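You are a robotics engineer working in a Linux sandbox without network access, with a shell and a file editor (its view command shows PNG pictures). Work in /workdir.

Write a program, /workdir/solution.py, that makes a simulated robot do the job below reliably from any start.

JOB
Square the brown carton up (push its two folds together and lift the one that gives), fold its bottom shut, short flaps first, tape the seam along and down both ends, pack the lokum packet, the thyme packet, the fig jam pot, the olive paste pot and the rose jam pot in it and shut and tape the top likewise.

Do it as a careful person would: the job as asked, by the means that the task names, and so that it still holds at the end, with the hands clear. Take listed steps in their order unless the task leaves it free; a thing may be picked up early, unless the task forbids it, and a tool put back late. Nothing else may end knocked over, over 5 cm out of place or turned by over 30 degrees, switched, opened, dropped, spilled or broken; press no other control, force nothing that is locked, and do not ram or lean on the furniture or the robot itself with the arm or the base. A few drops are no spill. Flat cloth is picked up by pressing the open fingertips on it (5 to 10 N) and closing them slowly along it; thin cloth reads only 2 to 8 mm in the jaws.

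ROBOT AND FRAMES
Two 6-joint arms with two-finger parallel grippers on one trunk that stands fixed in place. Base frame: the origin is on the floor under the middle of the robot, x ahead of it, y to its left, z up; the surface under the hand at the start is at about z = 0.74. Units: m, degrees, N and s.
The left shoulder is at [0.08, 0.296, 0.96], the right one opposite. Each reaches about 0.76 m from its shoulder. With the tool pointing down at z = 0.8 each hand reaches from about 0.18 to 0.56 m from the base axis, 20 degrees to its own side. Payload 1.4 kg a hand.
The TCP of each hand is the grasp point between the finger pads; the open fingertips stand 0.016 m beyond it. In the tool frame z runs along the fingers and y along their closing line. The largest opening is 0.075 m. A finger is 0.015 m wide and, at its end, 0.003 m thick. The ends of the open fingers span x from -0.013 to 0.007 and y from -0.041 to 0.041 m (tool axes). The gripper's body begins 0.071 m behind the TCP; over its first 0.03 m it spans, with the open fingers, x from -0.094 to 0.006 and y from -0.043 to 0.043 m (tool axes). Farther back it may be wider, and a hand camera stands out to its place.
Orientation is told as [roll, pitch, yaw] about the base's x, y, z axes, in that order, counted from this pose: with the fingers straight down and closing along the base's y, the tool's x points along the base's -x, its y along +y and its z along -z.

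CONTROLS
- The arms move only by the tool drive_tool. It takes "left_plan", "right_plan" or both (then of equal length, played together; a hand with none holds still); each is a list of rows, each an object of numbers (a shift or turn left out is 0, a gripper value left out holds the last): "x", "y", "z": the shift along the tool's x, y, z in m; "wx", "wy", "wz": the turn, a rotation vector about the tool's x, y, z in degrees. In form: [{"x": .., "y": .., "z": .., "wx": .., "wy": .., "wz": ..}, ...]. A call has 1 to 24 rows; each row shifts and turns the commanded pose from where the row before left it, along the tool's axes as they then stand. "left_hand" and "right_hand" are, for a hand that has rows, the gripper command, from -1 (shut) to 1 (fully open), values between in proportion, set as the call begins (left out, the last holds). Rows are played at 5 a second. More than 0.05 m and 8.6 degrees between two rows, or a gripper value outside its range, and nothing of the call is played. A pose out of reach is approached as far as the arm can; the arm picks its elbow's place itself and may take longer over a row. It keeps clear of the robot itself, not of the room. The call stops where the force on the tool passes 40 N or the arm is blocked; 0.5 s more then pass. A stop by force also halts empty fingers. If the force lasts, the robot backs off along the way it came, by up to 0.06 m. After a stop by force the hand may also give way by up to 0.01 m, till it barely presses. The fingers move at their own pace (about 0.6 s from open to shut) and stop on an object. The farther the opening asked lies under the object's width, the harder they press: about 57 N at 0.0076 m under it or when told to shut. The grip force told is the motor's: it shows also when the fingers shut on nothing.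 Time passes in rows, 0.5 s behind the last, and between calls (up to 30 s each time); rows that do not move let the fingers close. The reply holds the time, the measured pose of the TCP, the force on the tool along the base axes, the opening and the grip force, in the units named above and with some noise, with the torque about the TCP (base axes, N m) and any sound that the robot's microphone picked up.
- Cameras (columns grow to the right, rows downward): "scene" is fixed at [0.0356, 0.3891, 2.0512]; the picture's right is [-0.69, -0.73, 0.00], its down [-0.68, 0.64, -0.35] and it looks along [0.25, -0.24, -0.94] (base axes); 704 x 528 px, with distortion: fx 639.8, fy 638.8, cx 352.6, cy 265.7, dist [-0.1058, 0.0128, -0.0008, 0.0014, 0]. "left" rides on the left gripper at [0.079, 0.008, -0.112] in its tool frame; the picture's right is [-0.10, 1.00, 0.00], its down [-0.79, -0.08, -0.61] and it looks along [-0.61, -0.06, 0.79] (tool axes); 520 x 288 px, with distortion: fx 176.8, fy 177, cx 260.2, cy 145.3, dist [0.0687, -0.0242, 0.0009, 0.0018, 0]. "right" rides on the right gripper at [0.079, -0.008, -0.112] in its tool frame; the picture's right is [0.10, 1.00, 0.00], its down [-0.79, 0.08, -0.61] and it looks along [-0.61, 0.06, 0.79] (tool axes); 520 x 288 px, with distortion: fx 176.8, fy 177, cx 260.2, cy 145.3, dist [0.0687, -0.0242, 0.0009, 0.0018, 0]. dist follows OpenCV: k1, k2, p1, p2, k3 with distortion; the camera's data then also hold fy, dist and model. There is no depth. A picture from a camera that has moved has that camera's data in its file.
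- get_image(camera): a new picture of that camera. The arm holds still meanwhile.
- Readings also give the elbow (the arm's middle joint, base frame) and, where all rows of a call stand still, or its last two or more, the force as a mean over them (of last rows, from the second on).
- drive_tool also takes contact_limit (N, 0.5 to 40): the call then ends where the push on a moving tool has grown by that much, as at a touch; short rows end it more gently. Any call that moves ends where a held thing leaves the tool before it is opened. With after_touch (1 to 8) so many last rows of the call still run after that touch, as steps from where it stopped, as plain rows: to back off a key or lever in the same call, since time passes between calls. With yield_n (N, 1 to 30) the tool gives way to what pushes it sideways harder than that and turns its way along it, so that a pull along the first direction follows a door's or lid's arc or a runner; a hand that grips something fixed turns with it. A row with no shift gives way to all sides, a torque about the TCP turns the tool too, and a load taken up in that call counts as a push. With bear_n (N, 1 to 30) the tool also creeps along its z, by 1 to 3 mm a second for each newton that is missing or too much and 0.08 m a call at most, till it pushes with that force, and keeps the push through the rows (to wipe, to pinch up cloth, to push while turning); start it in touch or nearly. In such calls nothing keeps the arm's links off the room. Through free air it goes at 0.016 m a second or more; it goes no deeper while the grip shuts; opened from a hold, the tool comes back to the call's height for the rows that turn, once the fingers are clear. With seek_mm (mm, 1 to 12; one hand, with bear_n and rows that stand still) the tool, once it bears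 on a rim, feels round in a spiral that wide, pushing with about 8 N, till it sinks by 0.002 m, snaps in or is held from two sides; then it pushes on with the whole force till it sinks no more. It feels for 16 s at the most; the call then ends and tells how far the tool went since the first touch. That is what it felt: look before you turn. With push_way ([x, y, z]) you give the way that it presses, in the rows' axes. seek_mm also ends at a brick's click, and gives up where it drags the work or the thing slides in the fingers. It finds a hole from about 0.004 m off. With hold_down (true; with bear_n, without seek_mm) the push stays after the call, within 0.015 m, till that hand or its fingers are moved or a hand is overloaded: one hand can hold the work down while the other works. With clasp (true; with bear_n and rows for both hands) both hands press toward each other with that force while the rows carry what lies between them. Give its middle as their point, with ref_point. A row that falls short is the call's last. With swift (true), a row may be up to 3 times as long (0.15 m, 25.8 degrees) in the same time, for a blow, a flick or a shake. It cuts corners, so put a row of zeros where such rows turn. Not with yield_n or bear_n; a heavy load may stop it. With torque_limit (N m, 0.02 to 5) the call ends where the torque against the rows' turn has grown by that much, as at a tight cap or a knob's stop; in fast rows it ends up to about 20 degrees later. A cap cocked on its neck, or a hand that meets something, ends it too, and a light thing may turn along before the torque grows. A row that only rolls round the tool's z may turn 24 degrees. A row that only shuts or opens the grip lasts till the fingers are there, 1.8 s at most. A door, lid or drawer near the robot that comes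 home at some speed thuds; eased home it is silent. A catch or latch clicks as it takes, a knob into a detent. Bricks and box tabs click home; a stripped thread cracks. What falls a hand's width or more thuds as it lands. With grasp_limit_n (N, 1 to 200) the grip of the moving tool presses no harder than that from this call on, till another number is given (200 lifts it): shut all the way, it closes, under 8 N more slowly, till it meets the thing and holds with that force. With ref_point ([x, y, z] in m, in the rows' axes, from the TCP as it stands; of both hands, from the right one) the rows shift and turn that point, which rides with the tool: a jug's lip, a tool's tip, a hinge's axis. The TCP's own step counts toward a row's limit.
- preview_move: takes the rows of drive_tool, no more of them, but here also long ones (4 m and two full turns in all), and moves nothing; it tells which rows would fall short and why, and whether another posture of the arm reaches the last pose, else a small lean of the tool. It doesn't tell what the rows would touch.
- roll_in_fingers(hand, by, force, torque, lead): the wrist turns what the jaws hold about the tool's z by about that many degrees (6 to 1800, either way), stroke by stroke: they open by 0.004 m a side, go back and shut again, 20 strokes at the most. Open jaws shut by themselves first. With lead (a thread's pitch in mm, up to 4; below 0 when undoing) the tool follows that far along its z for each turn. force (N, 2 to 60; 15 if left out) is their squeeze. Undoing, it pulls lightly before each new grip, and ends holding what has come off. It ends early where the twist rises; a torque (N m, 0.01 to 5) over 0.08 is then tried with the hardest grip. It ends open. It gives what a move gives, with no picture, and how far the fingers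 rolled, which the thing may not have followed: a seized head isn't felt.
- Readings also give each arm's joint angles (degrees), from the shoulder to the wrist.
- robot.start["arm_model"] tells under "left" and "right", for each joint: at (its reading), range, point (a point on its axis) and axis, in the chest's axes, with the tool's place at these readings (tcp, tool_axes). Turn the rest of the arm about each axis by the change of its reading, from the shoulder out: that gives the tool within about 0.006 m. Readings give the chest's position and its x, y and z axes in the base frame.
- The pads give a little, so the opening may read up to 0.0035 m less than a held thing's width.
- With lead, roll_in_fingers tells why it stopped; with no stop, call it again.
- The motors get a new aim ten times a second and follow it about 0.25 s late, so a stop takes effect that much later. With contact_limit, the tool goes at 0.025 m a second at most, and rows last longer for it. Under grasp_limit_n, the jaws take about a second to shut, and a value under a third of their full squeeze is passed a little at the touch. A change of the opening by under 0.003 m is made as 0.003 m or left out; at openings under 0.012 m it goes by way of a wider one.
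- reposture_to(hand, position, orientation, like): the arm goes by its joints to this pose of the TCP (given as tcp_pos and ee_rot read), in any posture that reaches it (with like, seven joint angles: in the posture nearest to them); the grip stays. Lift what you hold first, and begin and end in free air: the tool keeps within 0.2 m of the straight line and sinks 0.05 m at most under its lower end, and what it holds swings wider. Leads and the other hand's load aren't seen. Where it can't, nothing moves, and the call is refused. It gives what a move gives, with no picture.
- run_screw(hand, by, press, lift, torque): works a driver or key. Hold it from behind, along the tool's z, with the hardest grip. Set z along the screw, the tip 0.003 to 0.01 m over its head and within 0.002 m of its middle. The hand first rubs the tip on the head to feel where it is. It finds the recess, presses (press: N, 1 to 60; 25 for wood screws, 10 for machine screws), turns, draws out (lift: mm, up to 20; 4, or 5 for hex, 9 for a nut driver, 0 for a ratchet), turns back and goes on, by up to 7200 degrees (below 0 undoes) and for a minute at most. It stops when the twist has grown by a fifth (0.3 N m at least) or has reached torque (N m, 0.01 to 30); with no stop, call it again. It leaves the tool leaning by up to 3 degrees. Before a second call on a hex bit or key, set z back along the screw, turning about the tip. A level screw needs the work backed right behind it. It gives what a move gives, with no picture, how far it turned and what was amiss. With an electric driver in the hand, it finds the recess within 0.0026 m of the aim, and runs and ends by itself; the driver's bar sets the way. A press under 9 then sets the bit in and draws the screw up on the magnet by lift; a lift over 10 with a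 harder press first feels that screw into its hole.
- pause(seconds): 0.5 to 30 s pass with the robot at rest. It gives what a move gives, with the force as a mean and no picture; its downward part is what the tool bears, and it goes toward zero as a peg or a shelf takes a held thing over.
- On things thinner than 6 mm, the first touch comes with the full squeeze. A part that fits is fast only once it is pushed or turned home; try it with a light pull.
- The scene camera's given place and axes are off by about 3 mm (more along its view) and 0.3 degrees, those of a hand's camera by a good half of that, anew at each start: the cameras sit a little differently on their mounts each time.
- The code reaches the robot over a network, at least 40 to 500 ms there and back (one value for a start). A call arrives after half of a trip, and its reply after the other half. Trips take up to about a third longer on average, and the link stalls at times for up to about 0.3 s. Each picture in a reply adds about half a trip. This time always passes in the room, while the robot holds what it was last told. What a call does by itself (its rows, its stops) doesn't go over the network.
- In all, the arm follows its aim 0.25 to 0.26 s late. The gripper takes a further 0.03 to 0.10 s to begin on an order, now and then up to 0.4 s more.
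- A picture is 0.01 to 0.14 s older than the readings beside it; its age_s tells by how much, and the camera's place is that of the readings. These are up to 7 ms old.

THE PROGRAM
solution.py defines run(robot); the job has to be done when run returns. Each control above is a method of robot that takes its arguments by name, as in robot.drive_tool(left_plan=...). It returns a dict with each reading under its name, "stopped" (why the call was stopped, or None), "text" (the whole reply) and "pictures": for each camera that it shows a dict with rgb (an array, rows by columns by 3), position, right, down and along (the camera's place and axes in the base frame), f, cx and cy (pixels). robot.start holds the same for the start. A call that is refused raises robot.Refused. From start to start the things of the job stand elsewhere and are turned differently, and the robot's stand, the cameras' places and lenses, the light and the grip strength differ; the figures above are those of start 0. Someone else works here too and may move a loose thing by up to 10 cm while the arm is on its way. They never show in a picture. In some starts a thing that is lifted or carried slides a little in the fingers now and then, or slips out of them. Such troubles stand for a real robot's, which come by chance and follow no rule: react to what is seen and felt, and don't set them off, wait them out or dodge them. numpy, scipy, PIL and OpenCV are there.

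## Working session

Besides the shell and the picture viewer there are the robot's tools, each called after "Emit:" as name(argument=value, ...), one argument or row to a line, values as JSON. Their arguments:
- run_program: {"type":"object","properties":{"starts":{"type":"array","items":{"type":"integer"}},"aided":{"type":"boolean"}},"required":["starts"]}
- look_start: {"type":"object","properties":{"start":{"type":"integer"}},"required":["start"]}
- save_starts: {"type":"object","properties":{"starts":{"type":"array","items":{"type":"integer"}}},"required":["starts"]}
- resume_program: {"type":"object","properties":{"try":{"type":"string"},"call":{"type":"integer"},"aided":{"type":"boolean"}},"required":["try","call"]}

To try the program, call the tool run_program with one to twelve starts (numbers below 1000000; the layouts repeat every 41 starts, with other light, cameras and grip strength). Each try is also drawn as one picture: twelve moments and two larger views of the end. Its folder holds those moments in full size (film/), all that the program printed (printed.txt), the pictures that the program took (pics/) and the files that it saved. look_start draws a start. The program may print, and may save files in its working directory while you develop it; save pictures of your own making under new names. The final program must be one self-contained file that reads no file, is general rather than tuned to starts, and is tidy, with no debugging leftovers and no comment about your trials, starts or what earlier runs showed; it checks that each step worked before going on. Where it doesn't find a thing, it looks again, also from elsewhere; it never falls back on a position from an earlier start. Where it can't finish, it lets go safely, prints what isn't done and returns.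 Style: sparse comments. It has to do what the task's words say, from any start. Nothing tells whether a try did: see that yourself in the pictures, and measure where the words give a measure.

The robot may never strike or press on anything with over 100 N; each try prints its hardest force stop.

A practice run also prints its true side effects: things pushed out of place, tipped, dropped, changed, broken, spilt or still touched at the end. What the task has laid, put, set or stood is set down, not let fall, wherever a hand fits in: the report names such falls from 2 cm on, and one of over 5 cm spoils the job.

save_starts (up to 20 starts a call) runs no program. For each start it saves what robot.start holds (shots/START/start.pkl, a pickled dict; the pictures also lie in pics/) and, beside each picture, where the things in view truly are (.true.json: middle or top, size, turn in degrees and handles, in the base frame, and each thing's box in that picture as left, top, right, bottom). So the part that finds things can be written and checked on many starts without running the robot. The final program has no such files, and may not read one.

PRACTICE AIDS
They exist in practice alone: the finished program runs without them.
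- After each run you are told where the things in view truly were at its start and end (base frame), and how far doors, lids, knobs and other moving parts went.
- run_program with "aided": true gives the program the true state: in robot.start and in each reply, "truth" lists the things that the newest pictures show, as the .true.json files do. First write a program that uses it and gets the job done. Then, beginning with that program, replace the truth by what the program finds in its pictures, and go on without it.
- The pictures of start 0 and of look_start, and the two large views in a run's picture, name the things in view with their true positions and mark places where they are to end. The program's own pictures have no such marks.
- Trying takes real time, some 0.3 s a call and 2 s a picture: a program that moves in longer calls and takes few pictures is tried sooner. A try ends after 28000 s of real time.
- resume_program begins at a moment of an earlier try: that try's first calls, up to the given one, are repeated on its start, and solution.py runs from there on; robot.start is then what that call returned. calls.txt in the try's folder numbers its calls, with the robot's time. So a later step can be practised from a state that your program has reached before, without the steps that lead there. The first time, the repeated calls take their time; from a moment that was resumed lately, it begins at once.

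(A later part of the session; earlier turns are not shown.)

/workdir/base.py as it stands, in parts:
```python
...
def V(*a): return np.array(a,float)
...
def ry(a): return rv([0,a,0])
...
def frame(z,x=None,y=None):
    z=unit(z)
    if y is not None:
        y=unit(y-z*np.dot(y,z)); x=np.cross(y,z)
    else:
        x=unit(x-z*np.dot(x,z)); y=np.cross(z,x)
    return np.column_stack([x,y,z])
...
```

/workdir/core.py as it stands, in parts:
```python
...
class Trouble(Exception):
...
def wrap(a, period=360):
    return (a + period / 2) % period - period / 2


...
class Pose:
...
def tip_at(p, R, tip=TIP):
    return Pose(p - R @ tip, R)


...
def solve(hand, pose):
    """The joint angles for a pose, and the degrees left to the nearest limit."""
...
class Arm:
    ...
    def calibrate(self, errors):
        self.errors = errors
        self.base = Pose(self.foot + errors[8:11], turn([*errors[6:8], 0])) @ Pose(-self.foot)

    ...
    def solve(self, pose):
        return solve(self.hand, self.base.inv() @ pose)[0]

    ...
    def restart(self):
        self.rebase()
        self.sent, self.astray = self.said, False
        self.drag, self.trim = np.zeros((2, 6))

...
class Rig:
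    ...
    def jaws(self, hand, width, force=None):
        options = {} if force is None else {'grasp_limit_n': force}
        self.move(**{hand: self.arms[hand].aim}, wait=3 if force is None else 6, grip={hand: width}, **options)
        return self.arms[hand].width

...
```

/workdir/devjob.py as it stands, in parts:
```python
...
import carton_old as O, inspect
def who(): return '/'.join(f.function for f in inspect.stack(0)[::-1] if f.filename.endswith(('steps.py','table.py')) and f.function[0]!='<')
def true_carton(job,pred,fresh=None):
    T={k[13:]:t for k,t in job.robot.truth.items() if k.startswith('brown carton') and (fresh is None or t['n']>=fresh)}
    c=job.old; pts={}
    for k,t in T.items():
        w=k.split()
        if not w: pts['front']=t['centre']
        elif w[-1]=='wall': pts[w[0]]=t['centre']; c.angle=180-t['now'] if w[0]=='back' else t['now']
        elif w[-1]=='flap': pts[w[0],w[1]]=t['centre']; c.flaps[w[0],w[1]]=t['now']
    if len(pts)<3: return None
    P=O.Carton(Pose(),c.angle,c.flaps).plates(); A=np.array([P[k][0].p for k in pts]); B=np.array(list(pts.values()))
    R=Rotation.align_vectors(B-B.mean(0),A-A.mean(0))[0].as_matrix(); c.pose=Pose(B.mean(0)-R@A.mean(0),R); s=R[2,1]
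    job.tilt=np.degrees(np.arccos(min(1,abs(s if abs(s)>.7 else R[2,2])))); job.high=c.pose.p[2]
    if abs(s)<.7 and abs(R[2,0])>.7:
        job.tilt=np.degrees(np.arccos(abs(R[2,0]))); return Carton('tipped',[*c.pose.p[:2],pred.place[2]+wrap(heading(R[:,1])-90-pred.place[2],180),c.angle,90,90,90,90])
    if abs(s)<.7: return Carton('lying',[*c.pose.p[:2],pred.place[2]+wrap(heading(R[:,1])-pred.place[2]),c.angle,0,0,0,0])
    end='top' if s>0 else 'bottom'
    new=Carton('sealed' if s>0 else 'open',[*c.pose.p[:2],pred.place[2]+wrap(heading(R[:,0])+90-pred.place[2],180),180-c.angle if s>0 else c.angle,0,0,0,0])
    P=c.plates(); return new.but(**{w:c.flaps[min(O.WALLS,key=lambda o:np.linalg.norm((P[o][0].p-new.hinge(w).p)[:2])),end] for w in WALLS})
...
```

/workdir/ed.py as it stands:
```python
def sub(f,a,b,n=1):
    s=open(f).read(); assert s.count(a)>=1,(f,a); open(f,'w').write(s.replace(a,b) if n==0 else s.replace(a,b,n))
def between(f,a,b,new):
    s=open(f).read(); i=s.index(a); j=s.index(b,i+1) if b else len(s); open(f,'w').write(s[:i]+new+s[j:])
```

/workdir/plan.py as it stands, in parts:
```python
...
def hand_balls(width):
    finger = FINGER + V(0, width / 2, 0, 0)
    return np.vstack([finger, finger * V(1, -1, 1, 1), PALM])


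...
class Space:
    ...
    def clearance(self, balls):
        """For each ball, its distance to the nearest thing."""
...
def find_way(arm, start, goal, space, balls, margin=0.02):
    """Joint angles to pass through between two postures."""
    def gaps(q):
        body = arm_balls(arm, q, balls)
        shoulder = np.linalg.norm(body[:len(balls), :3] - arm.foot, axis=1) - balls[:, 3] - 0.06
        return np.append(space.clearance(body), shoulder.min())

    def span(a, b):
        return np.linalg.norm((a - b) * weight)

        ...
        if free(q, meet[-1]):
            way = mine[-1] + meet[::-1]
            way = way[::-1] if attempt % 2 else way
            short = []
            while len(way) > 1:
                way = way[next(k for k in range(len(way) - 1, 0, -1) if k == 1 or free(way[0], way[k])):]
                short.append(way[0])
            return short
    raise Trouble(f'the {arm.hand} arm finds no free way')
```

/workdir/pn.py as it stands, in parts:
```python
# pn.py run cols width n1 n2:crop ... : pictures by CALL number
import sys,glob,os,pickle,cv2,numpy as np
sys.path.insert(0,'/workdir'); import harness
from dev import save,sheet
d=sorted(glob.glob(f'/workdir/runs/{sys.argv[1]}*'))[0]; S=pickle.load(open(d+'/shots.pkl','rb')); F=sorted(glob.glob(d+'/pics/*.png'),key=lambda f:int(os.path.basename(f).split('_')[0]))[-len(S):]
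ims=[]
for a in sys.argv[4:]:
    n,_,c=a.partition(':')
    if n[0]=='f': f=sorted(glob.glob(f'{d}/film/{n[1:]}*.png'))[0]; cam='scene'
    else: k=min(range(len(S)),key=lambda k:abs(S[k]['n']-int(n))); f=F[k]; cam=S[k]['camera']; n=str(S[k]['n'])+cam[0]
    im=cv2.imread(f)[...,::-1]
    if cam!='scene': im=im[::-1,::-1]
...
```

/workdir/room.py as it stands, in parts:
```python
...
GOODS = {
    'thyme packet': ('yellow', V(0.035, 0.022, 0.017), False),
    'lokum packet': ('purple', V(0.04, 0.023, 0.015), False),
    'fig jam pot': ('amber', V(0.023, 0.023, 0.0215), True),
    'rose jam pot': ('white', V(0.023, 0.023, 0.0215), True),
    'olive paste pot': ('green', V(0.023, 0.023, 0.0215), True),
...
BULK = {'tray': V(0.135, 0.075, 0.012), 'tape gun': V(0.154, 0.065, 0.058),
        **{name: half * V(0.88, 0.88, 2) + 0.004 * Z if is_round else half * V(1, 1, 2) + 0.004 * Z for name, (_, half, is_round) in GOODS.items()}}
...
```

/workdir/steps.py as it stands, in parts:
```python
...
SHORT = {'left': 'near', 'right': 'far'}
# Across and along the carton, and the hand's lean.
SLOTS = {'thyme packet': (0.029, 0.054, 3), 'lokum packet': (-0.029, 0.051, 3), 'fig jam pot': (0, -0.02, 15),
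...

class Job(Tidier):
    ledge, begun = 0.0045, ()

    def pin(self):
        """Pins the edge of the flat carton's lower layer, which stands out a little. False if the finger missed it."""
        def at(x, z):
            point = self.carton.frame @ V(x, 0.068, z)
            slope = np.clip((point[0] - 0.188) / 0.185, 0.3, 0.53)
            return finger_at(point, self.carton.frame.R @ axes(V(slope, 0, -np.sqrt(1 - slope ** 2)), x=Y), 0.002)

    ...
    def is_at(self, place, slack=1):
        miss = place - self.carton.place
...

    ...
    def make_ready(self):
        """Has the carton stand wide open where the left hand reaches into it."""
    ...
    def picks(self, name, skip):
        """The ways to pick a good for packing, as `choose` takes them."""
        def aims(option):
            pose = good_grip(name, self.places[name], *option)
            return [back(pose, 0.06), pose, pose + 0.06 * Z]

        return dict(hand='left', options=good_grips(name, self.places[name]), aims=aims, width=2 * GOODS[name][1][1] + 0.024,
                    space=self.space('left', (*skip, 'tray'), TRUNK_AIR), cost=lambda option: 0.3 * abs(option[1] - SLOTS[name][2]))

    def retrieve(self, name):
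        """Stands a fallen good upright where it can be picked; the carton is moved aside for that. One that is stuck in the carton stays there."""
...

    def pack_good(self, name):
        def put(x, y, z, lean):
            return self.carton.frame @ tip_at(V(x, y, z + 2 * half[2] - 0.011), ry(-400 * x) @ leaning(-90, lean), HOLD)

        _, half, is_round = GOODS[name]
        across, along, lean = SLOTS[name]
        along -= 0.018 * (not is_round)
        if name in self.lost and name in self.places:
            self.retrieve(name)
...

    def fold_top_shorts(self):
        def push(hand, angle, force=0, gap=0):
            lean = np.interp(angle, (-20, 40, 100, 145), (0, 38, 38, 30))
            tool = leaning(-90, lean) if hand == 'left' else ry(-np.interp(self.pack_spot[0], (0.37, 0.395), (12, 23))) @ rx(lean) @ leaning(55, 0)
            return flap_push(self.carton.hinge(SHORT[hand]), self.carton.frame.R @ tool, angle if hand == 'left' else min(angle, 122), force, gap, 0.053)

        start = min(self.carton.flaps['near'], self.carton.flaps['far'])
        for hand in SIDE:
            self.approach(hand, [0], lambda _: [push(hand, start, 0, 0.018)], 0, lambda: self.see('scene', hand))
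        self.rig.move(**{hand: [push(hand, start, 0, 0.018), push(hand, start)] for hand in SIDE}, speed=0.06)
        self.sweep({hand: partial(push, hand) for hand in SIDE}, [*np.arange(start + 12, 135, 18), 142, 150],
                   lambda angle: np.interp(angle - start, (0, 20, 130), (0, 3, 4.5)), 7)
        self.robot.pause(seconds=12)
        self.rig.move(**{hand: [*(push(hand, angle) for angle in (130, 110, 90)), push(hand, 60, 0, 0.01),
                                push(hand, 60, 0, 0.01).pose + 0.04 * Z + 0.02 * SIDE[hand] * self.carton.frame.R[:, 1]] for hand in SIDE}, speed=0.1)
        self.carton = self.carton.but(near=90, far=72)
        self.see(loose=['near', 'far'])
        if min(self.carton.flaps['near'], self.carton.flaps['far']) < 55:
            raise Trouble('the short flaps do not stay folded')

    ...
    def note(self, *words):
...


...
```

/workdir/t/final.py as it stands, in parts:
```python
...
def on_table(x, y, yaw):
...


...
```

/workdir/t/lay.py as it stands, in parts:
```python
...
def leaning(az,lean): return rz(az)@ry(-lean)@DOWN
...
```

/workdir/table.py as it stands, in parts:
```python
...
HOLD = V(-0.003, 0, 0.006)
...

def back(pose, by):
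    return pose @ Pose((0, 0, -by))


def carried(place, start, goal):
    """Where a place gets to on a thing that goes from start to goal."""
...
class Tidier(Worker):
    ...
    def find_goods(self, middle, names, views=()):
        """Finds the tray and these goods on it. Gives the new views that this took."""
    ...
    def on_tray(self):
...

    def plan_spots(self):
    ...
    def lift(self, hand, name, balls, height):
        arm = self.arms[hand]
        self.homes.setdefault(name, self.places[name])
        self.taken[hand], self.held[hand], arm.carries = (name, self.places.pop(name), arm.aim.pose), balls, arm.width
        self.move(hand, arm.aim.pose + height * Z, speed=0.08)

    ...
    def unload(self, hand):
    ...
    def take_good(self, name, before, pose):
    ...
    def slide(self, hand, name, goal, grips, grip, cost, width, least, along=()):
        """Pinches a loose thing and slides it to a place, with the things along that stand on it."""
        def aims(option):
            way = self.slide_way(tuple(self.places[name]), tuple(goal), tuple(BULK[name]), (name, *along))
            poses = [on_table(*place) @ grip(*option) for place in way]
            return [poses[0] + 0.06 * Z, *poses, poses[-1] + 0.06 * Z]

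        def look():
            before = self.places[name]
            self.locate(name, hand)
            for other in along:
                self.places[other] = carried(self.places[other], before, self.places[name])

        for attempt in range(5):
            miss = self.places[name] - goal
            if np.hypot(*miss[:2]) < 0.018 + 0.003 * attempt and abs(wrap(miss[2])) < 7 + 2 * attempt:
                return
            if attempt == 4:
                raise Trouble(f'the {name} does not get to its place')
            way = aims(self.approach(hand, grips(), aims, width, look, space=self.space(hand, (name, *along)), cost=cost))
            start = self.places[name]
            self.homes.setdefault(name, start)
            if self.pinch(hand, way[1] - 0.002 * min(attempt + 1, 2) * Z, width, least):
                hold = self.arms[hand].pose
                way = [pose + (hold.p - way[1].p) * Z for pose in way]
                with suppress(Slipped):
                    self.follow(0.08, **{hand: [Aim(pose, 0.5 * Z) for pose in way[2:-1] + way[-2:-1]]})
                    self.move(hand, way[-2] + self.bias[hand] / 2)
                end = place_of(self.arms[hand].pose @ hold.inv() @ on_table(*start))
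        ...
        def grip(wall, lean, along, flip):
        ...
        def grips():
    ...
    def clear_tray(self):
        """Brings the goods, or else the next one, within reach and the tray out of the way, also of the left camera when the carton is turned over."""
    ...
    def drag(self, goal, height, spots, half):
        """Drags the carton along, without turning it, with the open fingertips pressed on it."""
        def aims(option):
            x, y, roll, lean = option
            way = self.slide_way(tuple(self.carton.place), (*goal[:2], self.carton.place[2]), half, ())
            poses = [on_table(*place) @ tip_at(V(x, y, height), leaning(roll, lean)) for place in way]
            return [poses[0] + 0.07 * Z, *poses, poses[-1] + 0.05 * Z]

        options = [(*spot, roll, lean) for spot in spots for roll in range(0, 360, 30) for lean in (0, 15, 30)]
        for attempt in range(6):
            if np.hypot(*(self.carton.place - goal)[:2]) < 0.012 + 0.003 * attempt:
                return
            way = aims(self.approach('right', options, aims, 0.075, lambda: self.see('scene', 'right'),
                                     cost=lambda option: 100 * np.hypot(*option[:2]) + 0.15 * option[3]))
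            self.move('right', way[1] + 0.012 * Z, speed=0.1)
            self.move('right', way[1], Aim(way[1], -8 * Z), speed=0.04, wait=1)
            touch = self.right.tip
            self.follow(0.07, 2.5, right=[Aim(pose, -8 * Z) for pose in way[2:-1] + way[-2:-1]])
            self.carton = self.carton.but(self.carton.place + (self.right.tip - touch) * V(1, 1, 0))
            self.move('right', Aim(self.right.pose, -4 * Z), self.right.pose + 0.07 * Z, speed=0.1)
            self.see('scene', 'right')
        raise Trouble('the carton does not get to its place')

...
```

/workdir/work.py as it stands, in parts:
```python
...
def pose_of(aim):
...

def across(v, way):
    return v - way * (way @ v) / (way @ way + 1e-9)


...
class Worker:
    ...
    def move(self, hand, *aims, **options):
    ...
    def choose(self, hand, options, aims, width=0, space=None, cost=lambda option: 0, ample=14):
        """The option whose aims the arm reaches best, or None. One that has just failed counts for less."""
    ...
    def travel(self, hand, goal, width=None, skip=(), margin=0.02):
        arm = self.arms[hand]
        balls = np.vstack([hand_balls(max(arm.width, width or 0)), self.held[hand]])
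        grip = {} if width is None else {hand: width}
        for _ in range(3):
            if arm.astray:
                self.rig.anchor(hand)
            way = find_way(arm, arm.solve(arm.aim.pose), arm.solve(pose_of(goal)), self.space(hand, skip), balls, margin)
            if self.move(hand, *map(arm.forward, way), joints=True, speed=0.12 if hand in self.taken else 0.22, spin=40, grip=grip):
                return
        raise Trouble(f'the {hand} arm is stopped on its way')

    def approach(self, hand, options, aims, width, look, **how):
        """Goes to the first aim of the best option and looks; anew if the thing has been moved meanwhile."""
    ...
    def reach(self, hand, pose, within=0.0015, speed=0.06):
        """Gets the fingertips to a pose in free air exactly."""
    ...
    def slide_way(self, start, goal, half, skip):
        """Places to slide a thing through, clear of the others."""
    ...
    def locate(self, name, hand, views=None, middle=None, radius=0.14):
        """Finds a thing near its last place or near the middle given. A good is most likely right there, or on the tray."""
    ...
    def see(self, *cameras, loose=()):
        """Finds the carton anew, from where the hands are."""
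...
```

View /workdir/v/a.png

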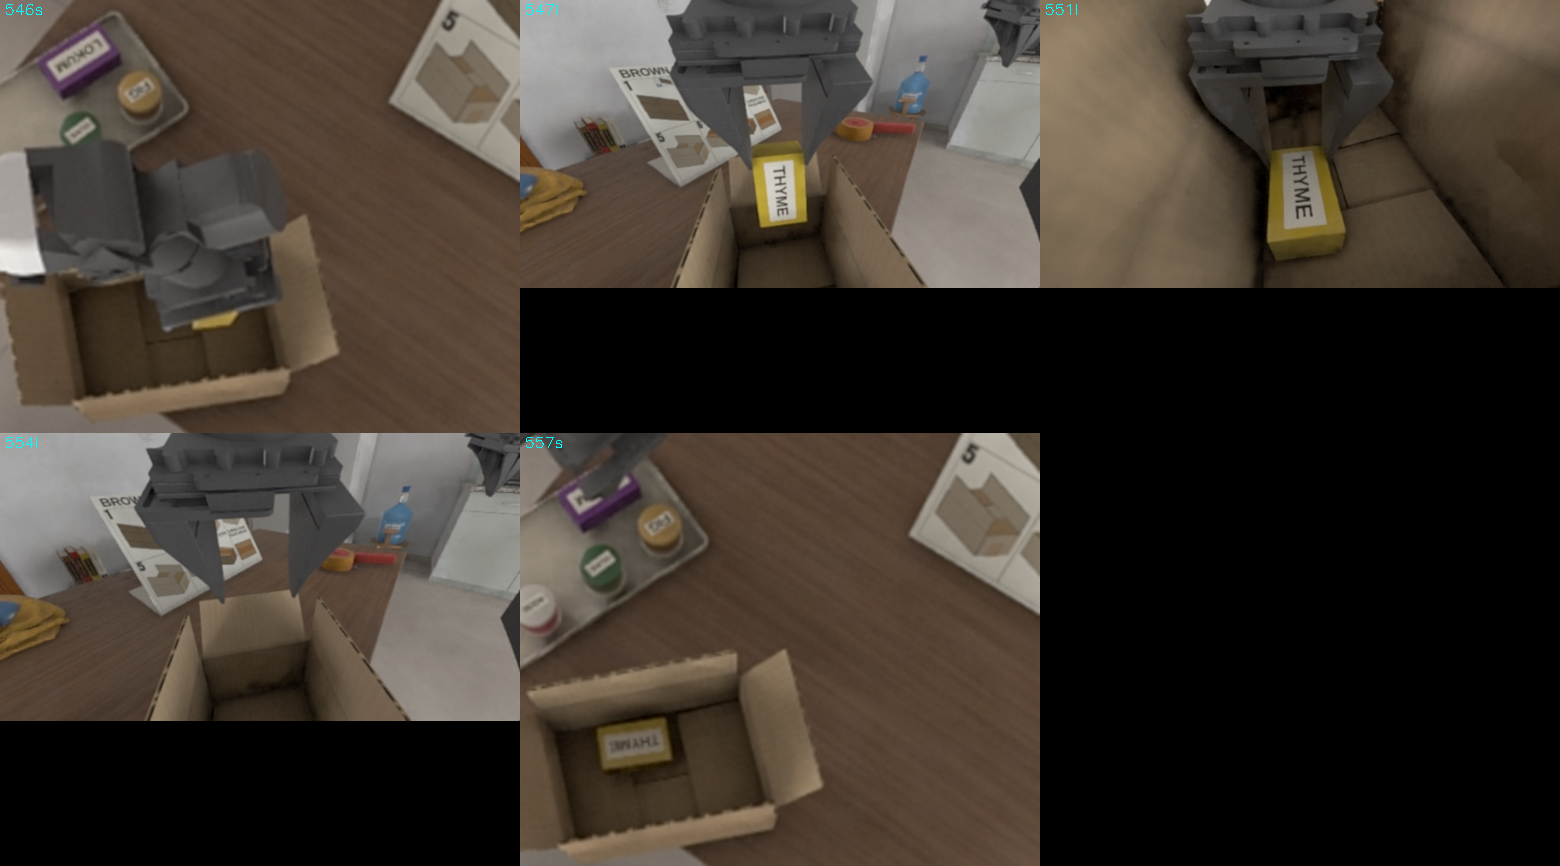

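```bash
cd /workdir && for f in steps table work; do cp $f.py old/${f}_085.py; done && cat > t/e1.py <<'EOF'
import sys; sys.path.insert(0,'/workdir')
from ed import *
between('steps.py',"# Across and along the carton","class Job(","""# Where the hand lets go of each good, across and along the carton.
SLOTS = {'thyme packet': (0.029, 0.036), 'lokum packet': (-0.029, 0.033), 'fig jam pot': (0, -0.02),
         'rose jam pot': (0.03, -0.064), 'olive paste pot': (-0.03, -0.064)}
SPARE_SLOTS = list(product((-0.03, 0.03), (0.033, -0.012, -0.064)))


def slot_lean(slot):
    return np.interp(slot[1], (-0.064, -0.02, 0.033), (30, 15, 3))


""")
sub('steps.py',"ledge, begun = 0.0045, ()","ledge, begun, packed = 0.0045, (), ()")
sub('steps.py',"abs(option[1] - SLOTS[name][2])","abs(option[1] - slot_lean(SLOTS[name]))")
between('steps.py',"    def pack_good(","    def fold_top_shorts(",'''    def stow(self, name):
        """Sets the good down in the carton: in its own slot, else in a free one, else where it comes to rest lowest."""
        def put(x, y, z, lean):
            return self.carton.frame @ tip_at(V(x, y, z + 2 * half[2] - 0.011), ry(-400 * x) @ leaning(-90, lean), HOLD)

        def discs(x, y):
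            return tuple(V(x, y + along) for along in ((0,) if is_round else (0.002, 0.034)))

        def crowding(slot):
            overlaps = [max(0, 0.044 - np.linalg.norm(a - b)) for a in discs(*slot) for b in self.packed]
            return sum(overlaps) + 0.03 * np.linalg.norm(V(*slot) - SLOTS[name])

        def lower(slot):
            (x, y), lean = slot, slot_lean(slot)
            way = [over, put(0, np.clip(y, -0.04, 0), 0.12, max(lean, 15)), put(0.8 * x, y, 0.062, lean)]
            self.move('left', *way, speed=0.08)
            self.reach('left', way[-1], 0.003)
            self.move('left', put(x, y, 0.02, lean), Aim(put(x, y, 0.013, lean), -Z), speed=0.05, wait=1)
            self.note('put', name)
            heights[slot] = (self.left.tip - self.left.aim.pose @ TIP)[2]
            return way[::-1]

        (_, half, is_round), heights = GOODS[name], {}
        self.travel('left', put(0, -0.03, 0.195, 25))
        self.see('scene', 'left')
        if not self.is_at(self.pack_spot, 3.5):
            raise Trouble('the carton is not in its place for packing')
        over = put(0, -0.03, 0.195, 25)
        for slot in sorted([SLOTS[name], *SPARE_SLOTS], key=crowding)[:5]:
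            way_out = lower(slot)
            if heights[slot] < 0.016:
                break
            self.move('left', *way_out, speed=0.12)
        else:
            if min(heights.values()) > 0.04:
                raise Trouble(f'there is no room for the {name} in the carton')
            way_out = lower(min(heights, key=heights.get))
        point = self.left.pose @ HOLD
        self.unload('left')
        self.rig.jaws('left', self.left.width + 0.012)
        self.move('left', *way_out, speed=0.12)
        self.note('left', name)
        self.see('scene', 'left')
        self.packed += discs(*(self.carton.frame.inv() @ point)[:2])

    def pack_good(self, name):
        if name in self.lost and name in self.places:
            self.retrieve(name)
        if name not in self.places:
            return
        self.make_ready()
        self.lost[name] = 0.12
        self.homes.setdefault(name, self.places[name])
        if self.choose(**self.picks(name, GOODS)) is None and name in self.on_tray():
            self.find_goods(self.places['tray'], self.on_tray())
            self.clear_tray()
        how = self.picks(name, [name] if self.choose(**self.picks(name, [name])) else GOODS)
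        self.take_good(name, *how['aims'](self.approach(look=lambda: self.locate(name, 'left'), **how))[:2])
        self.stow(name)

''')
sub('work.py',"""            way = find_way(arm, arm.solve(arm.aim.pose), arm.solve(pose_of(goal)), self.space(hand, skip), balls, margin)
            if self.move(hand, *map(arm.forward, way), joints=True, speed=0.12 if hand in self.taken else 0.22, spin=40, grip=grip):
                return
        raise Trouble(f'the {hand} arm is stopped on its way')
""","""            way = find_way(arm, arm.solve(arm.aim.pose), arm.solve(pose_of(goal)), space, balls, margin)
            if way is None:
                if space.clearance(self.balls(hand, arm.aim.pose)).min() > 0.01:
                    break
                self.move(hand, back(arm.aim.pose, 0.06), speed=0.08)
            elif self.move(hand, *map(arm.forward, way), joints=True, speed=0.12 if hand in self.taken else 0.22, spin=40, grip=grip):
                return
        raise Trouble(f'the {hand} arm finds no free way')
""")
sub('work.py',"""        arm = self.arms[hand]
        balls = np.vstack([hand_balls(max(""","""        \"\"\"Takes the hand to a pose by a free way; out of a tight place it first backs off.\"\"\"
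        arm, space = self.arms[hand], self.space(hand, skip)
        balls = np.vstack([hand_balls(max(""")
sub('plan.py',"""    raise Trouble(f'the {arm.hand} arm finds no free way')""","""    return None""")
sub('plan.py','"""Joint angles to pass through between two postures."""','"""Joint angles to pass through between two postures, or None."""')
sub('table.py',"""def back(pose, by):
    return pose @ Pose((0, 0, -by))


""","")
sub('work.py',"""def across(v, way):""","""def back(pose, by):
    return pose @ Pose((0, 0, -by))


def across(v, way):""")
sub('table.py','''        """Pinches a loose thing and slides it to a place, with the things along that stand on it."""
        def aims(option):
            way = self.slide_way(tuple(self.places[name]), tuple(goal), tuple(BULK[name]), (name, *along))
            poses = [on_table(*place) @ grip(*option) for place in way]''','''        """Pinches a loose thing and slides it to a place, in stages if need be, with the things along that stand on it."""
        def aims(option):
            way = self.slide_way(tuple(self.places[name]), tuple(goal), tuple(BULK[name]), (name, *along))[:option[0]]
            poses = [on_table(*place) @ grip(*option[1:]) for place in way]''')
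sub('table.py',"""        for attempt in range(5):
            miss = self.places[name] - goal
            if np.hypot(*miss[:2]) < 0.018 + 0.003 * attempt and abs(wrap(miss[2])) < 7 + 2 * attempt:
                return
            if attempt == 4:
                raise Trouble(f'the {name} does not get to its place')
            way = aims(self.approach(hand, grips(), aims, width, look, space=self.space(hand, (name, *along)), cost=cost))
""","""        for attempt in range(6):
            miss = self.places[name] - goal
            if np.hypot(*miss[:2]) < 0.018 + 0.003 * attempt and abs(wrap(miss[2])) < 7 + 2 * attempt:
                return
            if attempt == 5:
                raise Trouble(f'the {name} does not get to its place')
            options = [(stops, *way) for stops, way in product((7, 6, 5, 4), grips())]
            way = aims(self.approach(hand, options, aims, width, look, space=self.space(hand, (name, *along)),
                                     cost=lambda option: cost(option[1:]) + (option[0] < 7) * (18 + 3 * attempt - option[0])))
""")
EOF
python t/e1.py; grep -n "find_way\|SLOTS\[" *.py t/fz.py t/fr.py t/lay.py | grep -v "^steps\|^work\|^plan\|^solution\|^job\|^base"; cat t/fr.py; sed -n 120,160p devjob.py | cut -c1-220; cat dry.py | cut -c1-220
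```

```text
lab.py:119:        way=find_way(a,solve(h,a.aim.pose)[0],solve(h,goal)[0],space(g,h,**k),balls)
import sys; sys.path.insert(0,'/workdir'); sys.path.insert(0,'/workdir/t')
import fz
from fz import *
def make(k):
    job=setup(k); return job,k
fz.make=make
if __name__=='__main__':
    Rig.move=move; cv2.setNumThreads(1); keys=sys.argv[1:] or list({**ST,37:'084_start37',38:'084_start38',39:'084_start39'}.values())
    with mp.Pool(2) as P:
        for seed,what,bad,hits,last,t in P.imap(one,keys):
            if bad or hits or t>14: print(what,t,*bad,*hits[:4],last,flush=True)
    def __init__(s,robot):
        super().__init__(robot)
        for a in s.arms.values(): a.calibrate(np.r_[0,.5,0,3,0,-1,np.zeros(2),.008,np.zeros(8)]); a.restart()
    def see(s,*a,**k): pass
    def locate(s,*a,**k): pass
    def look_over(s,*a,**k): s.or_else=[]
    def pin(s): super().pin(); return True
STEPS=['look_round','clear_tray','square_up','fold_bottom_shorts','fold_longs','tape','turn_over','pack','fold_top_shorts','fold_longs','tape','put_back']
def play(robot,last=11,cls=Dev):
    resume,first=None,0
    if robot.start['time']>1:
        def gap(f):
            j=pickle.load(open(f,'rb'))[0]
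            return max(abs(j.arms[h].q-np.delete(robot.start[h+'_joint angles'],2)).max() for h in SIDE)
        f=min(sorted(glob.glob('/workdir/runs/0[5-9]*/state_[0-9]*.pkl')+glob.glob('/workdir/runs/[1-9]*/state_[0-9]*.pkl'))[::-1][:150],key=gap); assert gap(f)<1.5,(f,gap(f))
        k=f.split('state_')[1][:-4]; resume,first=(f.split('/')[-2],k),int(k)+1
    job=begin(robot,cls,resume); job.or_else=[]; job.taken={}; job.lost={}; job.lies={}; job.failed=[]; job.tried=Pose()
    if resume: job.plan_spots()
    job.robot.job=job
    if resume: VIEWS[:]=[None]*40
    def go():
        for k in range(first,last+1):
            if k==7:
                for name in SLOTS:
                    try: job.do(partial(job.pack_good,name))
                    except Trouble as e:
                        if not job.drops: raise
                        log('GAVE UP',name,e); job.do(job.recover)
            else: job.do(getattr(job,STEPS[k]))
            if k==0:
                for sh,v in zip(SHOTS,VIEWS): sh['pose']=v.pose
                VIEWS[:]=[None]*40; v=None
                log('front',mm(job.front),'rear',mm(job.rear),'flat',xyw(job.carton.place),cs(true_carton(job,job.carton)))
            if cls is Dev: checkpoint(job,k)
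            finish()
    guarded(go)
import sys,os; sys.path.insert(0,'/workdir'); sys.path.insert(0,'/workdir/t')
from devjob import *
import dev, lay
WIDTH=dict(bend_long=.0025,stand_up=.0025,take_flap=.0025,slide_tray=.0025,slide_gun=.022,take_gun=.022,take_good=.044)
class Fake:
    class Refused(Exception): pass
    def __init__(s,st=34):
        s.start=dev.load(st); s.t=0; s.job=None; s.seen={}
        s.cmd={h:Pose(s.start[h+'_tcp_pos'],Rotation.from_euler('xyz',s.start[h+'_ee_rot'],degrees=True).as_matrix()@DOWN) for h in SIDE}; s.w={h:.075 for h in SIDE}
    def rep(s):
        r={'stopped':None,'text':'','pictures':{},'time':s.t}
        for h in SIDE:
            q,m=solve(h,s.cmd[h]); a=s.job.arms[h]
            r[h+'_tcp_pos']=s.cmd[h].p; r[h+'_ee_rot']=Rotation.from_matrix(s.cmd[h].R@DOWN).as_euler('xyz',degrees=True)
            r[h+'_joint angles']=list(np.insert(q,2,0)); r[h+'_gripper_width']=s.w[h]; r[h+'_ft_force']=[0,0,0]; r[h+'_grip_force']=9
        return r
    def say(s,kind,*a):
        key=(kind,who()); s.seen[key]=min(s.seen.get(key,(999,)),(a[0],*map(str,a[1:])))
    def drive_tool(s,**a):
        for h in SIDE:
            for r in a.get(h+'_plan',[]): s.cmd[h]=s.cmd[h]@Pose([r.get(k,0) for k in 'xyz'],turn([r.get('w'+k,0) for k in 'xyz']))
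            if h+'_hand' in a:
                s.w[h]=(a[h+'_hand']+1)*.0375
                if s.w[h]==0 and 'grasp_limit_n' in a: s.w[h]=next((WIDTH[k] for k in who().split('/')[::-1] if k in WIDTH),0)
        s.t+=.7+.2*len(a.get('left_plan') or a.get('right_plan'))
        return s.rep()
    def reposture_to(s,**a): return s.rep()
    def pause(s,seconds): s.t+=seconds; return s.rep()
_move=Rig.move
def move(g,left=None,right=None,**k):
    f=g.robot.r; job=f.job
    ways={h:(w if isinstance(w,list) else [w]) for h,w in (('left',left),('right',right)) if w is not None}
    for i in range(len(next(iter(ways.values())))):
        P={h:pose_of(ways[h][i]) if h in ways else g.arms[h].aim.pose for h in SIDE}; B={h:job.balls(h,P[h],k.get('grip',{}).get(h)) for h in SIDE}
        d=Space([(Pose((9,9,9)),V(0,0,0))],B['left']).clearance(B['right']).min()
        for h in ways:
            r=g.arms[h].room(P[h])
            if r<4: f.say('TIGHT'+h[0],round(r),g.arms[h].solve(P[h]).round(),mm(job.carton.frame.inv()@P[h]@TIP),xyw(job.carton.place))
            for nm,bx in (('TRUNK',TRUNK),('LEAF',job.things['leaflet'])):
                d=Space(bx).clearance(B[h])
                if d.min()<.006: f.say(nm+h[0],mm(d.min()),d.argmin(),mm(B[h][d.argmin(),:3]),mm(job.carton.frame.inv()@P[h]@TIP))
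    out=_move(g,left,right,**k)
    if (d:=cmd_gap(job))[0]<28: f.say('ARMS',*d,[x.lineno for x in inspect.stack(0) if x.filename.endswith('steps.py')][:1])
    for h in ways:
        a=g.arms[h]; a.q=a.wanted.copy(); a.lag*=0
    return out
Dry.check_hold=lambda s:None
Dry.check_tape=lambda s:s.carton.flaps['front']>75; Dry.find_goods=lambda *a:[]
def setup(i):
    if '_' in str(i):
        f=Fake(34); job=begin(f,Dry); f.job=job; old=restore(i,'0')[0]
        for k in 'front rear things carton places homes ground'.split(): setattr(job,k,getattr(old,k))
        job.eyes.scene=old.eyes.scene; job.plan_spots(); return job
    i=int(i)
    f=Fake(i); job=begin(f,Dry); f.job=job; l=lay.L[i]; F,goods=lay.layout(i); c=dev.truth(i).get('brown carton')
    job.front=job_front=float(np.clip(l['table'][0],.15,.32)) if l['table'][0]<.4 else l['leaflet'][0]-.42
    lf=l['leaflet'] if l['leaflet'][1]<0 else V(.68,-.17,0); gun=l['gun'] if l['gun'][1]<0 and abs(wrap(l['gun'][2]))<40 else V(job.front+.27,lf[1]-.35,10); gun[2]=wrap(gun[2])
    flat=V(*(V(*c['centre'])+rz(c['yaw'])@V(.07,0,0))[:2],wrap(c['yaw']+90)) if c else V(job.front+.2,lf[1]-.03,-100)
    job.things={'table':[TOP],'leaflet':leaflet_boxes(lf)}; job.rear=lf[0]+(lf[1]+.08)*np.tan(np.radians(lf[2]))
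    job.carton=flat_carton(flat); job.places={'tape gun':gun,'tray':place_of(F),**{k:place_of(p) for k,p in goods.items()}}; job.homes={}
    job.ground=np.float32((GRID[...,0]>job.front)&(GRID[...,1]<max(lf[1]+.61,.3))&(GRID[...,1]>lf[1]-.62))*2-1
    job.plan_spots(); return job
def flush(job):
    for k,v in job.robot.r.seen.items(): print('  ',*k,*v)
    job.robot.r.seen.clear()
if __name__=='__main__':
    Rig.move=move; os.makedirs('/tmp/dry',exist_ok=True); os.chdir('/tmp/dry'); open('log.txt','w')
    for i in sys.argv[2:]:
        job=setup(i); print('layout',i,'front',mm(job.front),'rear',mm(job.rear))
        for h in SIDE: job.park(h)
        for k in [int(c,16) for c in sys.argv[1]]:
            t=time.time(); before=job.places['tray']
            try: getattr(job,STEPS[k])()
            except Trouble as e: flush(job); print('  TROUBLE',STEPS[k],e,[f.name for f in traceback.extract_tb(e.__traceback__)][1:]); break
            flush(job)
            if k==1 and before is not job.places['tray']: print('   tray',xyw(before),xyw(job.places['tray']))
            if time.time()-t>12: print('   slow',STEPS[k],round(time.time()-t))
        print('   time',round(job.robot.t))
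```

```bash
cd /workdir && python - <<'EOF'
import sys; sys.path.insert(0,'/workdir')
from ed import *
sub('dry.py',"job.eyes.scene=old.eyes.scene; job.plan_spots()","job.eyes.scene=old.eyes.scene; [(a.calibrate(old.arms[h].errors),a.restart()) for h,a in job.arms.items()]; job.plan_spots()")
EOF
time python t/fr.py $(ls runs | grep -E '^08[01345]_' | while read d; do [ -f runs/$d/state_0.pkl ] && echo $d; done) 2>&1 | tail -20
```

```text
080_start60 9 TIGHTr-5@stand_up TIGHTr-4@fold_top_shorts 
084_start101 9 TIGHTr-5@stand_up TIGHTr-5@fold_top_shorts 
085_start48 8 TIGHTr-5@stand_up 
real	3m0.579s
user	5m51.894s
sys	0m0.296s
```

Emit:
resume_program(
  try="085_start96",
  call=498,
  aided=true,
)

```text
start 96: the program ran to its end; ended at 1199 s after 166 calls; force stops 0; side effects: w gifts was pushed out of place; picture: runs/086_start96/film.png
truly, at the start (base frame, m): brown carton middle [0.526, -0.293, 0.742], turned -82.0 degrees; lokum packet middle [0.568, -0.061, 0.759], turned 88.0 degrees; brown carton inside top [0.482, -0.299, 0.813], turned -82.0 degrees; thyme packet middle [0.571, 0.059, 0.761], turned 88.0 degrees; fig jam pot middle [0.489, -0.089, 0.765], turned 88.0 degrees; olive paste pot middle [0.491, -0.009, 0.765], turned 88.0 degrees; rose jam pot middle [0.494, 0.071, 0.765], turned 88.0 degrees; brown carton left bottom flap middle [0.44, -0.274, 0.748], turned to 0.0 degrees (shut 90.0, open 0.0); brown carton front bottom flap middle [0.44, -0.305, 0.742], turned to 0.0 degrees (shut 90.0, open 0.0); brown carton back bottom flap middle [0.46, -0.443, 0.751], turned to 0.0 degrees (shut 90.0, open 0.0); brown carton left wall middle [0.522, -0.263, 0.748], turned to 2.0 degrees (shut 90.0, open 0.0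); brown carton back wall middle [0.545, -0.431, 0.751], turned to 178.0 degrees (shut 90.0, open 0.0); brown carton left top flap middle [0.604, -0.252, 0.748], turned to 0.0 degrees (shut 90.0, open 0.0); brown carton front top flap middle [0.612, -0.281, 0.742], turned to 0.0 degrees (shut 90.0, open 0.0); brown carton back top flap middle [0.631, -0.419, 0.751], turned to 0.0 degrees (shut 90.0, open 0.0)
truly, at the end (base frame, m): brown carton middle [0.34, -0.243, 0.792], turned 136.0 degrees; lokum packet middle [0.581, 0.236, 0.759], turned 160.0 degrees; brown carton inside top [0.39, -0.191, 0.748], turned 136.0 degrees; thyme packet middle [0.5, 0.245, 0.779], turned 125.0 degrees; fig jam pot middle [0.583, 0.153, 0.765], turned 160.0 degrees; olive paste pot middle [0.508, 0.178, 0.765], turned 161.0 degrees; rose jam pot middle [0.432, 0.206, 0.765], turned 160.0 degrees; cream gift tray middle [0.507, 0.22, 0.746], turned 160.0 degrees; brown carton front top flap middle [0.34, -0.244, 0.879], turned to -1.5 degrees (shut 90.0, open 0.0); red tape gun middle [0.476, -0.621, 0.769], turned 25.0 degrees; brown carton left top flap middle [0.478, -0.273, 0.867], turned to -37.5 degrees (shut 90.0, open 0.0); brown carton left wall middle [0.461, -0.259, 0.792], turned to 87.2 degrees (shut 90.0, open 0.0); brown carton front bottom flap middle [0.365, -0.217, 0.742], turned to 90.2 degrees (shut 90.0, open 0.0)
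truly, parts that move: brown carton left bottom flap turns from 90 (shut) to 0 (open) degrees: 0 at the start, 0 to 141.8 on the way, 89.9 at the end; brown carton front bottom flap turns from 90 (shut) to 0 (open) degrees: 0 at the start, -3 to 90.3 on the way, 90.2 at the end; brown carton back bottom flap turns from 90 (shut) to 0 (open) degrees: 0 at the start, -2.4 to 90.4 on the way, 90.2 at the end; brown carton left wall turns from 90 (shut) to 0 (open) degrees: 2 at the start, 2 to 115.5 on the way, 87.2 at the end; brown carton back wall turns from 90 (shut) to 0 (open) degrees: 178 at the start, 64.5 to 178 on the way, 92.8 at the end; brown carton left top flap turns from 90 (shut) to 0 (open) degrees: 0 at the start, -66.8 to 0 on the way, -37.5 at the end; brown carton front top flap turns from 90 (shut) to 0 (open) degrees: 0 at the start, -2.3 to 3.1 on the way, -1.5 at the end; brown carton back top flap turns from 90 (shut) to 0 (open) degrees: 0 at the start, -4.9 to 2 on the way, 1 at the end
EXC Trouble(Trouble('the fallen thyme packet is not to be set upright'))
```

```bash
cd /workdir; grep -v -E ' swp |^    |^$' runs/086_start96/log.txt | cut -c1-230 | head -90
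```

```text
#503 see take_flap s(378 -88 57.2) 93 1,0,1,1 err [3, 4] [-0.  2.]  
#503 opt take_flap [0, -40, -1]
#515 see shift s(391 -30 44.3) 93 -1,0,1,1 err [3, 2] [ 1. -1.]  
#518 see splay s(391 -31 44.3) 93 -1,0,1,1 err [3, 3] [-0. -0.]  
#521 see splay s(391 -30 44.3) 93 -1,0,1,1 err [3, 1] [ 0. -1.]  
#533 see splay s(392 -30 44.7) 93 -1,-38,1,-37 err [2, 4] [-0. -0.]  
#537 loc thyme (468 276 160.0) err (7 6 1.0)  
#537 opt pack_good [180, 0]
#544   w l 0.0434 10.0 [483, 270, 831] 4
#545   w l 0.0242 0.1 [503, 186, 887] 24
#545   STOP stopped in row 5 (left hand): the held thing left the tool; the commanded pose is now the measured one
#548 RETRY what the hand held has slipped out pack_good:713/stow:678/travel:105/move:62/move:55/move:359 s(392 -30 44.7) 93 -1,-38,1,-37 [('thyme packet', [500, 245, 779], 125.0, 90)]
#557 over s(396 -27 44.3) 93 -4,-36,3,-37 true s(392 -30 44.7) 93 -1,-38,1,-37
#558 recovered
#567 lie thyme spot [-6, 1] (90, 0) (4 3 116.1) [0.92 0.78] true [500, 245, 779] tilt 90 yaw 125.0 
#572 see take_flap s(392 -30 44.7) 93 -1,-38,1,-37 err [4, 3] [ 1. -1.]  
#572 opt take_flap [0, -50, -1]
#584 see shift s(388 -189 46.2) 93 -2,-38,1,-37 err [5, 2] [0. 1.]  
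#595 lie thyme spot [-2, -27] (90, 0) (4 4 117.7) [0.83 0.85] true [500, 245, 779] tilt 90 yaw 125.0 
#598 RETRY the fallen thyme packet is not to be set upright pack_good:702/retrieve:653 s(388 -189 46.3) 93 -2,-38,1,-37 []
#607 over s(391 -185 46.2) 92 3,-37,4,-37 true s(388 -189 46.2) 93 -2,-38,1,-37
#608 recovered
#617 lie thyme spot [-2, -27] (90, 0) (4 4 117.5) [0.83 0.83] true [500, 245, 779] tilt 90 yaw 125.0 
#620 RETRY the fallen thyme packet is not to be set upright pack_good:702/retrieve:653 s(388 -189 46.3) 93 -2,-38,1,-37 []
#629 over s(392 -185 46.2) 93 3,-36,4,-37 true s(388 -189 46.2) 93 -2,-38,1,-37
#630 recovered
#639 lie thyme spot [-2, -27] (90, 0) (4 3 117.5) [0.85 0.85] true [500, 245, 779] tilt 90 yaw 125.0 
#642 RETRY the fallen thyme packet is not to be set upright pack_good:702/retrieve:653 s(387 -189 46.4) 93 -2,-38,1,-37 []
#651 over s(392 -186 46.2) 93 -2,-36,3,-39 true s(388 -189 46.2) 93 -2,-38,1,-37
#652 recovered
#661 lie thyme spot [-2, -27] (90, 0) (4 4 117.6) [0.85 0.85] true [500, 245, 779] tilt 90 yaw 125.0 
#664 RETRY the fallen thyme packet is not to be set upright pack_good:702/retrieve:653 s(387 -189 46.4) 93 -2,-38,1,-37 []
#664 EXC Traceback (most recent call last):
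  File "/workdir/steps.py", line 787, in do
  File "/workdir/steps.py", line 702, in pack_good
  File "/workdir/steps.py", line 653, in retrieve
core.Trouble: the fallen thyme packet is not to be set upright
The above exception was the direct cause of the following exception:
Traceback (most recent call last):
  File "/workdir/harness.py", line 63, in guarded
  File "/workdir/devjob.py", line 144, in go
  File "/workdir/steps.py", line 793, in do
core.Trouble: the fallen thyme packet is not to be set upright
```

```bash
cd /workdir && sed -n 1,25p room.py; sed -n 66,160p room.py; cat t/d1.py; python pn.py 086_start96 3 520 564 567 595
```

```text
from eyes import *

# ---------------------------------------------------------------- the things on the table

TRAY = V(0.135, 0.075, 0.008)
# Colour, half sizes, and whether it is round.
GOODS = {
    'thyme packet': ('yellow', V(0.035, 0.022, 0.017), False),
    'lokum packet': ('purple', V(0.04, 0.023, 0.015), False),
    'fig jam pot': ('amber', V(0.023, 0.023, 0.0215), True),
    'rose jam pot': ('white', V(0.023, 0.023, 0.0215), True),
    'olive paste pot': ('green', V(0.023, 0.023, 0.0215), True),
}
# The colour of a pot's body, by that of its lid.
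FILLINGS = {'amber': 'fig', 'green': 'olive', 'white': 'pink'}
UPRIGHT = (0, 0)
# Half the length, half the width, and the height.
BULK = {'tray': V(0.135, 0.075, 0.012), 'tape gun': V(0.154, 0.065, 0.058),
        **{name: half * V(0.88, 0.88, 2) + 0.004 * Z if is_round else half * V(1, 1, 2) + 0.004 * Z for name, (_, half, is_round) in GOODS.items()}}


def find_front(views):
    """The table's front edge."""
    votes = chart(views, 'wood', 0)[:, abs(GRID[0, :, 1] + 0.3) < 0.35]
    return GRID[np.cumsum(np.percentile(votes, 70, axis=1))[:80].argmin(), 0, 0]
    def slid(x):
        return pose @ Pose((x[0] - 0.045, 0, x[1] - 0.008), ry(x[2])) @ Pose((0.045, 0, 0.008))

    fits = [climb(lambda x: overlap(views, gun_parts(slid(x)))[0], V(0, 0, angle), (0.003, 0.003, 3), 2) for angle in (0, 20, 40, -20)]
    return slid(max(fits, key=lambda fit: fit[1])[0])


def good_part(name, pose):
    colour, half, is_round = GOODS[name]
    return [(colour, [pose @ (ring(V(0, 0, 0), half[0], half[2] - 0.01, half[2]) if is_round else CORNERS * half)])]


def good_pose(name, x, lie=UPRIGHT):
    """A good at a place, tipped forward by its lie's first angle after being spun by the second."""
    R = ry(lie[0]) @ rz(lie[1])
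    return on_table(*x) @ Pose((0.003 + abs(R[2]) @ GOODS[name][1]) * Z, R)


def find_good(views, name, allowed):
    colour, half, is_round = GOODS[name]
    votes = ndi.grey_closing(chart(views, colour, 0.002 + 2 * half[2] if is_round else 1.5 * half[2]), 5)
    x, score = search([(votes, lambda u, v: spot(u, v, half[0], 0.012) if is_round else patch(u, v, *half[:2] + 0.004, 0.016))],
                      [0] if is_round else range(0, 180, 15), allowed)
    if score < 0.33:
        return None
    fits = [climb(lambda x: overlap(views, good_part(name, good_pose(name, x)))[0], x + V(0, 0, yaw), (0.004, 0.004, 8 * (not is_round)), 3)
            for yaw in ([0] if is_round else (0, 45, 90, 135))]
    return max(fits, key=lambda fit: fit[1])[0]


def fit_fallen(views, name, lie, x):
    """The place of a good that lies that way, how well it fits there, and how sure that is."""
    def colours(x):
        pose = good_pose(name, x, lie)
        body = [((FILLINGS[colour],), [pose @ ring(V(0, 0, 0), half[0] - 0.001, -half[2], half[2] - 0.01)])] if is_round else []
        return overlap(views, [((colour,), good_part(name, pose)[0][1]), *body])

    def box(x):
        return [(good_pose(name, x, lie), half - V(0.0007, 0.0007, 0) * is_round)]

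    colour, half, is_round = GOODS[name]
    shape, turns = Drum if is_round else Boxes, lie[0] == 90 or not is_round
    x = climb(lambda x: colours(x)[0], x, (0.006, 0.006, 12 * turns), 2)[0]
    x = fit_edges(views, box, x, V(0.005, 0.005, 10 * turns + 1e-3), (0.003, 0.002, 0.0015, 0.0015), shape)
    (votes, seen), edges = colours(x), trusts(views, shape(box(x)), 0.0015)
    return x, votes + seen * (edges - 0.5).sum() / (len(edges) + 5), (votes / (seen + 50), edges.sum() / (len(edges) + 1))


def find_lie(views, name, x):
    """How a fallen good lies, with the fit for that."""
    if GOODS[name][2]:
        guesses = [(UPRIGHT, 0), ((180, 0), 0), *product([(90, 0)], range(0, 360, 45))]
    else:
        guesses = product((UPRIGHT, (90, 0), (90, 90)), (0, 45, 90, 135))
    return max(((lie, *fit_fallen(views, name, lie, V(*x[:2], yaw))) for lie, yaw in guesses), key=lambda fit: fit[2])


def spot_fallen(views, name, allowed, screen):
    colour = GOODS[name][0]
    votes = chart(views, (colour, FILLINGS.get(colour, colour)), 0.025, screen, ndi.binary_dilation(allowed, iterations=10))
    return search([(votes, lambda u, v: spot(u, v, 0.02, 0.03) + patch(u, v, 0.016, 0.016))], [0], allowed)[0]


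def near(point, radius):
    return np.linalg.norm(GRID[..., :2] - point[:2], axis=-1) < radius


def covered(place, half):
    return (abs(on_table(*place).inv() @ GRID)[..., :2] < half[:2]).all(-1)


def find_tray(views, allowed):
    def plate(x):
        return [(on_table(*x) + 0.011 * Z, V(*TRAY[:2], 0.001))]

    def worth(x):
        model = Boxes(plate(x))
        return 150 * (trusts(views, model, 0.001) - 0.5).sum() - overlap(views, [('wood', model.corners())])[0]

    x, score = search([(-chart(views, 'wood', 0.01), lambda u, v: patch(u, v, *TRAY[:2], 0.02))], range(0, 180, 4), allowed)
    if score < 0.4:
        return None
    starts = [x + rz(x[2]) @ V(u, v, 0) for u, v in ((0, 0), (0.018, 0), (-0.018, 0), (0, 0.012), (0, -0.012))]
    return max((fit_edges(views, plate, start, V(0.01, 0.01, 4)) for start in starts), key=worth)


def find_thing(views, name, allowed):
    return find_good(views, name, allowed) if name in GOODS else (find_tray if name == 'tray' else find_gun)(views, allowed)


def refine(views, carton, blurs=(0.005, 0.004, 0.003, 0.002, 0.0015, 0.001)):
    spread = V(0.008, 0.008, 4, 3, *[6 if carton.stance in ('open', 'sealed') and abs(angle - 90) > 3 else 1e-3 for angle in carton.state[4:]])
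    return Carton(carton.stance, fit_edges(views, lambda x: Carton(carton.stance, x).plates(), carton.state, spread, blurs))


import sys; sys.path.insert(0,'/workdir')
import dry; from dry import *
import table
Rig.move=dry._move
def fast(g,left=None,right=None,**k):
    for h,w in (('left',left),('right',right)):
        if w is not None:
            w=w[-1] if isinstance(w,list) else w; a=g.arms[h]; a.aim=w if isinstance(w,Aim) else Aim(w)
            a.q=a.command(a.aim,a.wanted,a.drag)[1]; a.wanted=a.q.copy()
            if h in k.get('grip',{}):
                a.width=k['grip'][h]
                if a.width==0 and 'grasp_limit_n' in k: a.width=next((WIDTH[k] for k in who().split('/')[::-1] if k in WIDTH),0)
    return True
Rig.move=fast
Dry.look_for=lambda s,n:None; Dry.views=lambda s,*a:[]
table.fit_fallen=lambda v,n,l,x:(x,0,0)
def note(s,*w):
    if w[0]=='carry':
        s.acts.append(f'tip{w[2][3]}' if w[4] else 'carry'); l=s.lies[w[1]]
        if w[4]: s.nl=(l[0]-90,0)
Dry.note=note
_pd=Dry.put_down
def pd(s,h):
    n=s.taken[h][0]; _pd(s,h)
    if s.nl: s.lies[n]=s.nl; s.nl=None
Dry.put_down=pd
run=sys.argv[1]; rng=np.random.default_rng(int(sys.argv[2])); res=[]
for k in range(int(sys.argv[3])):
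    f=Fake(34); job=begin(f,Dry); f.job=job; old=restore(run,'6')[0]
    for a in 'front rear things carton places homes ground'.split(): setattr(job,a,getattr(old,a))
    job.eyes.scene=old.eyes.scene; job.plan_spots(); job.carton=job.carton.but(job.pack_spot,near=-39,far=-39); job.acts=[]; job.nl=None
    names=list(SLOTS); i=rng.integers(5); name=names[i]
    for n in names[:i]: del job.places[n]
    job.homes[name]=home=job.places[name]
    while True:
        x=home+(job.pack_spot-home)*rng.uniform(0,.8)+V(*rng.normal(0,.04,2),0); x[2]=rng.uniform(-180,180)
        if job.space(skip=('table','tray',name)).clearance(np.array([[*x[:2],TABLE+.02,.03]]))[0]>0 and x[0]>job.front+.03 and not (abs(job.carton.frame.inv()@V(*x[:2],TABLE))<(.08,.11,1)).all(): break
    lie=[(0,0),(90,0),(90,0),(180,0) if 'pot' in name else (90,90)][rng.integers(4)]
    job.places[name],job.lies[name],job.lost[name]=x,lie,.15; t0=time.time()
    job.park('left'); job.park('right')
    try: job.retrieve(name); r='ok'
    except Trouble as e: r='FAIL '+str(e)[-30:]+' now '+xyw(job.places.get(name))+str(job.lies[name])
    print(run[-7:],name[:3],xyw(x),lie,*job.acts,r,round(time.time()-t0),flush=True)
```

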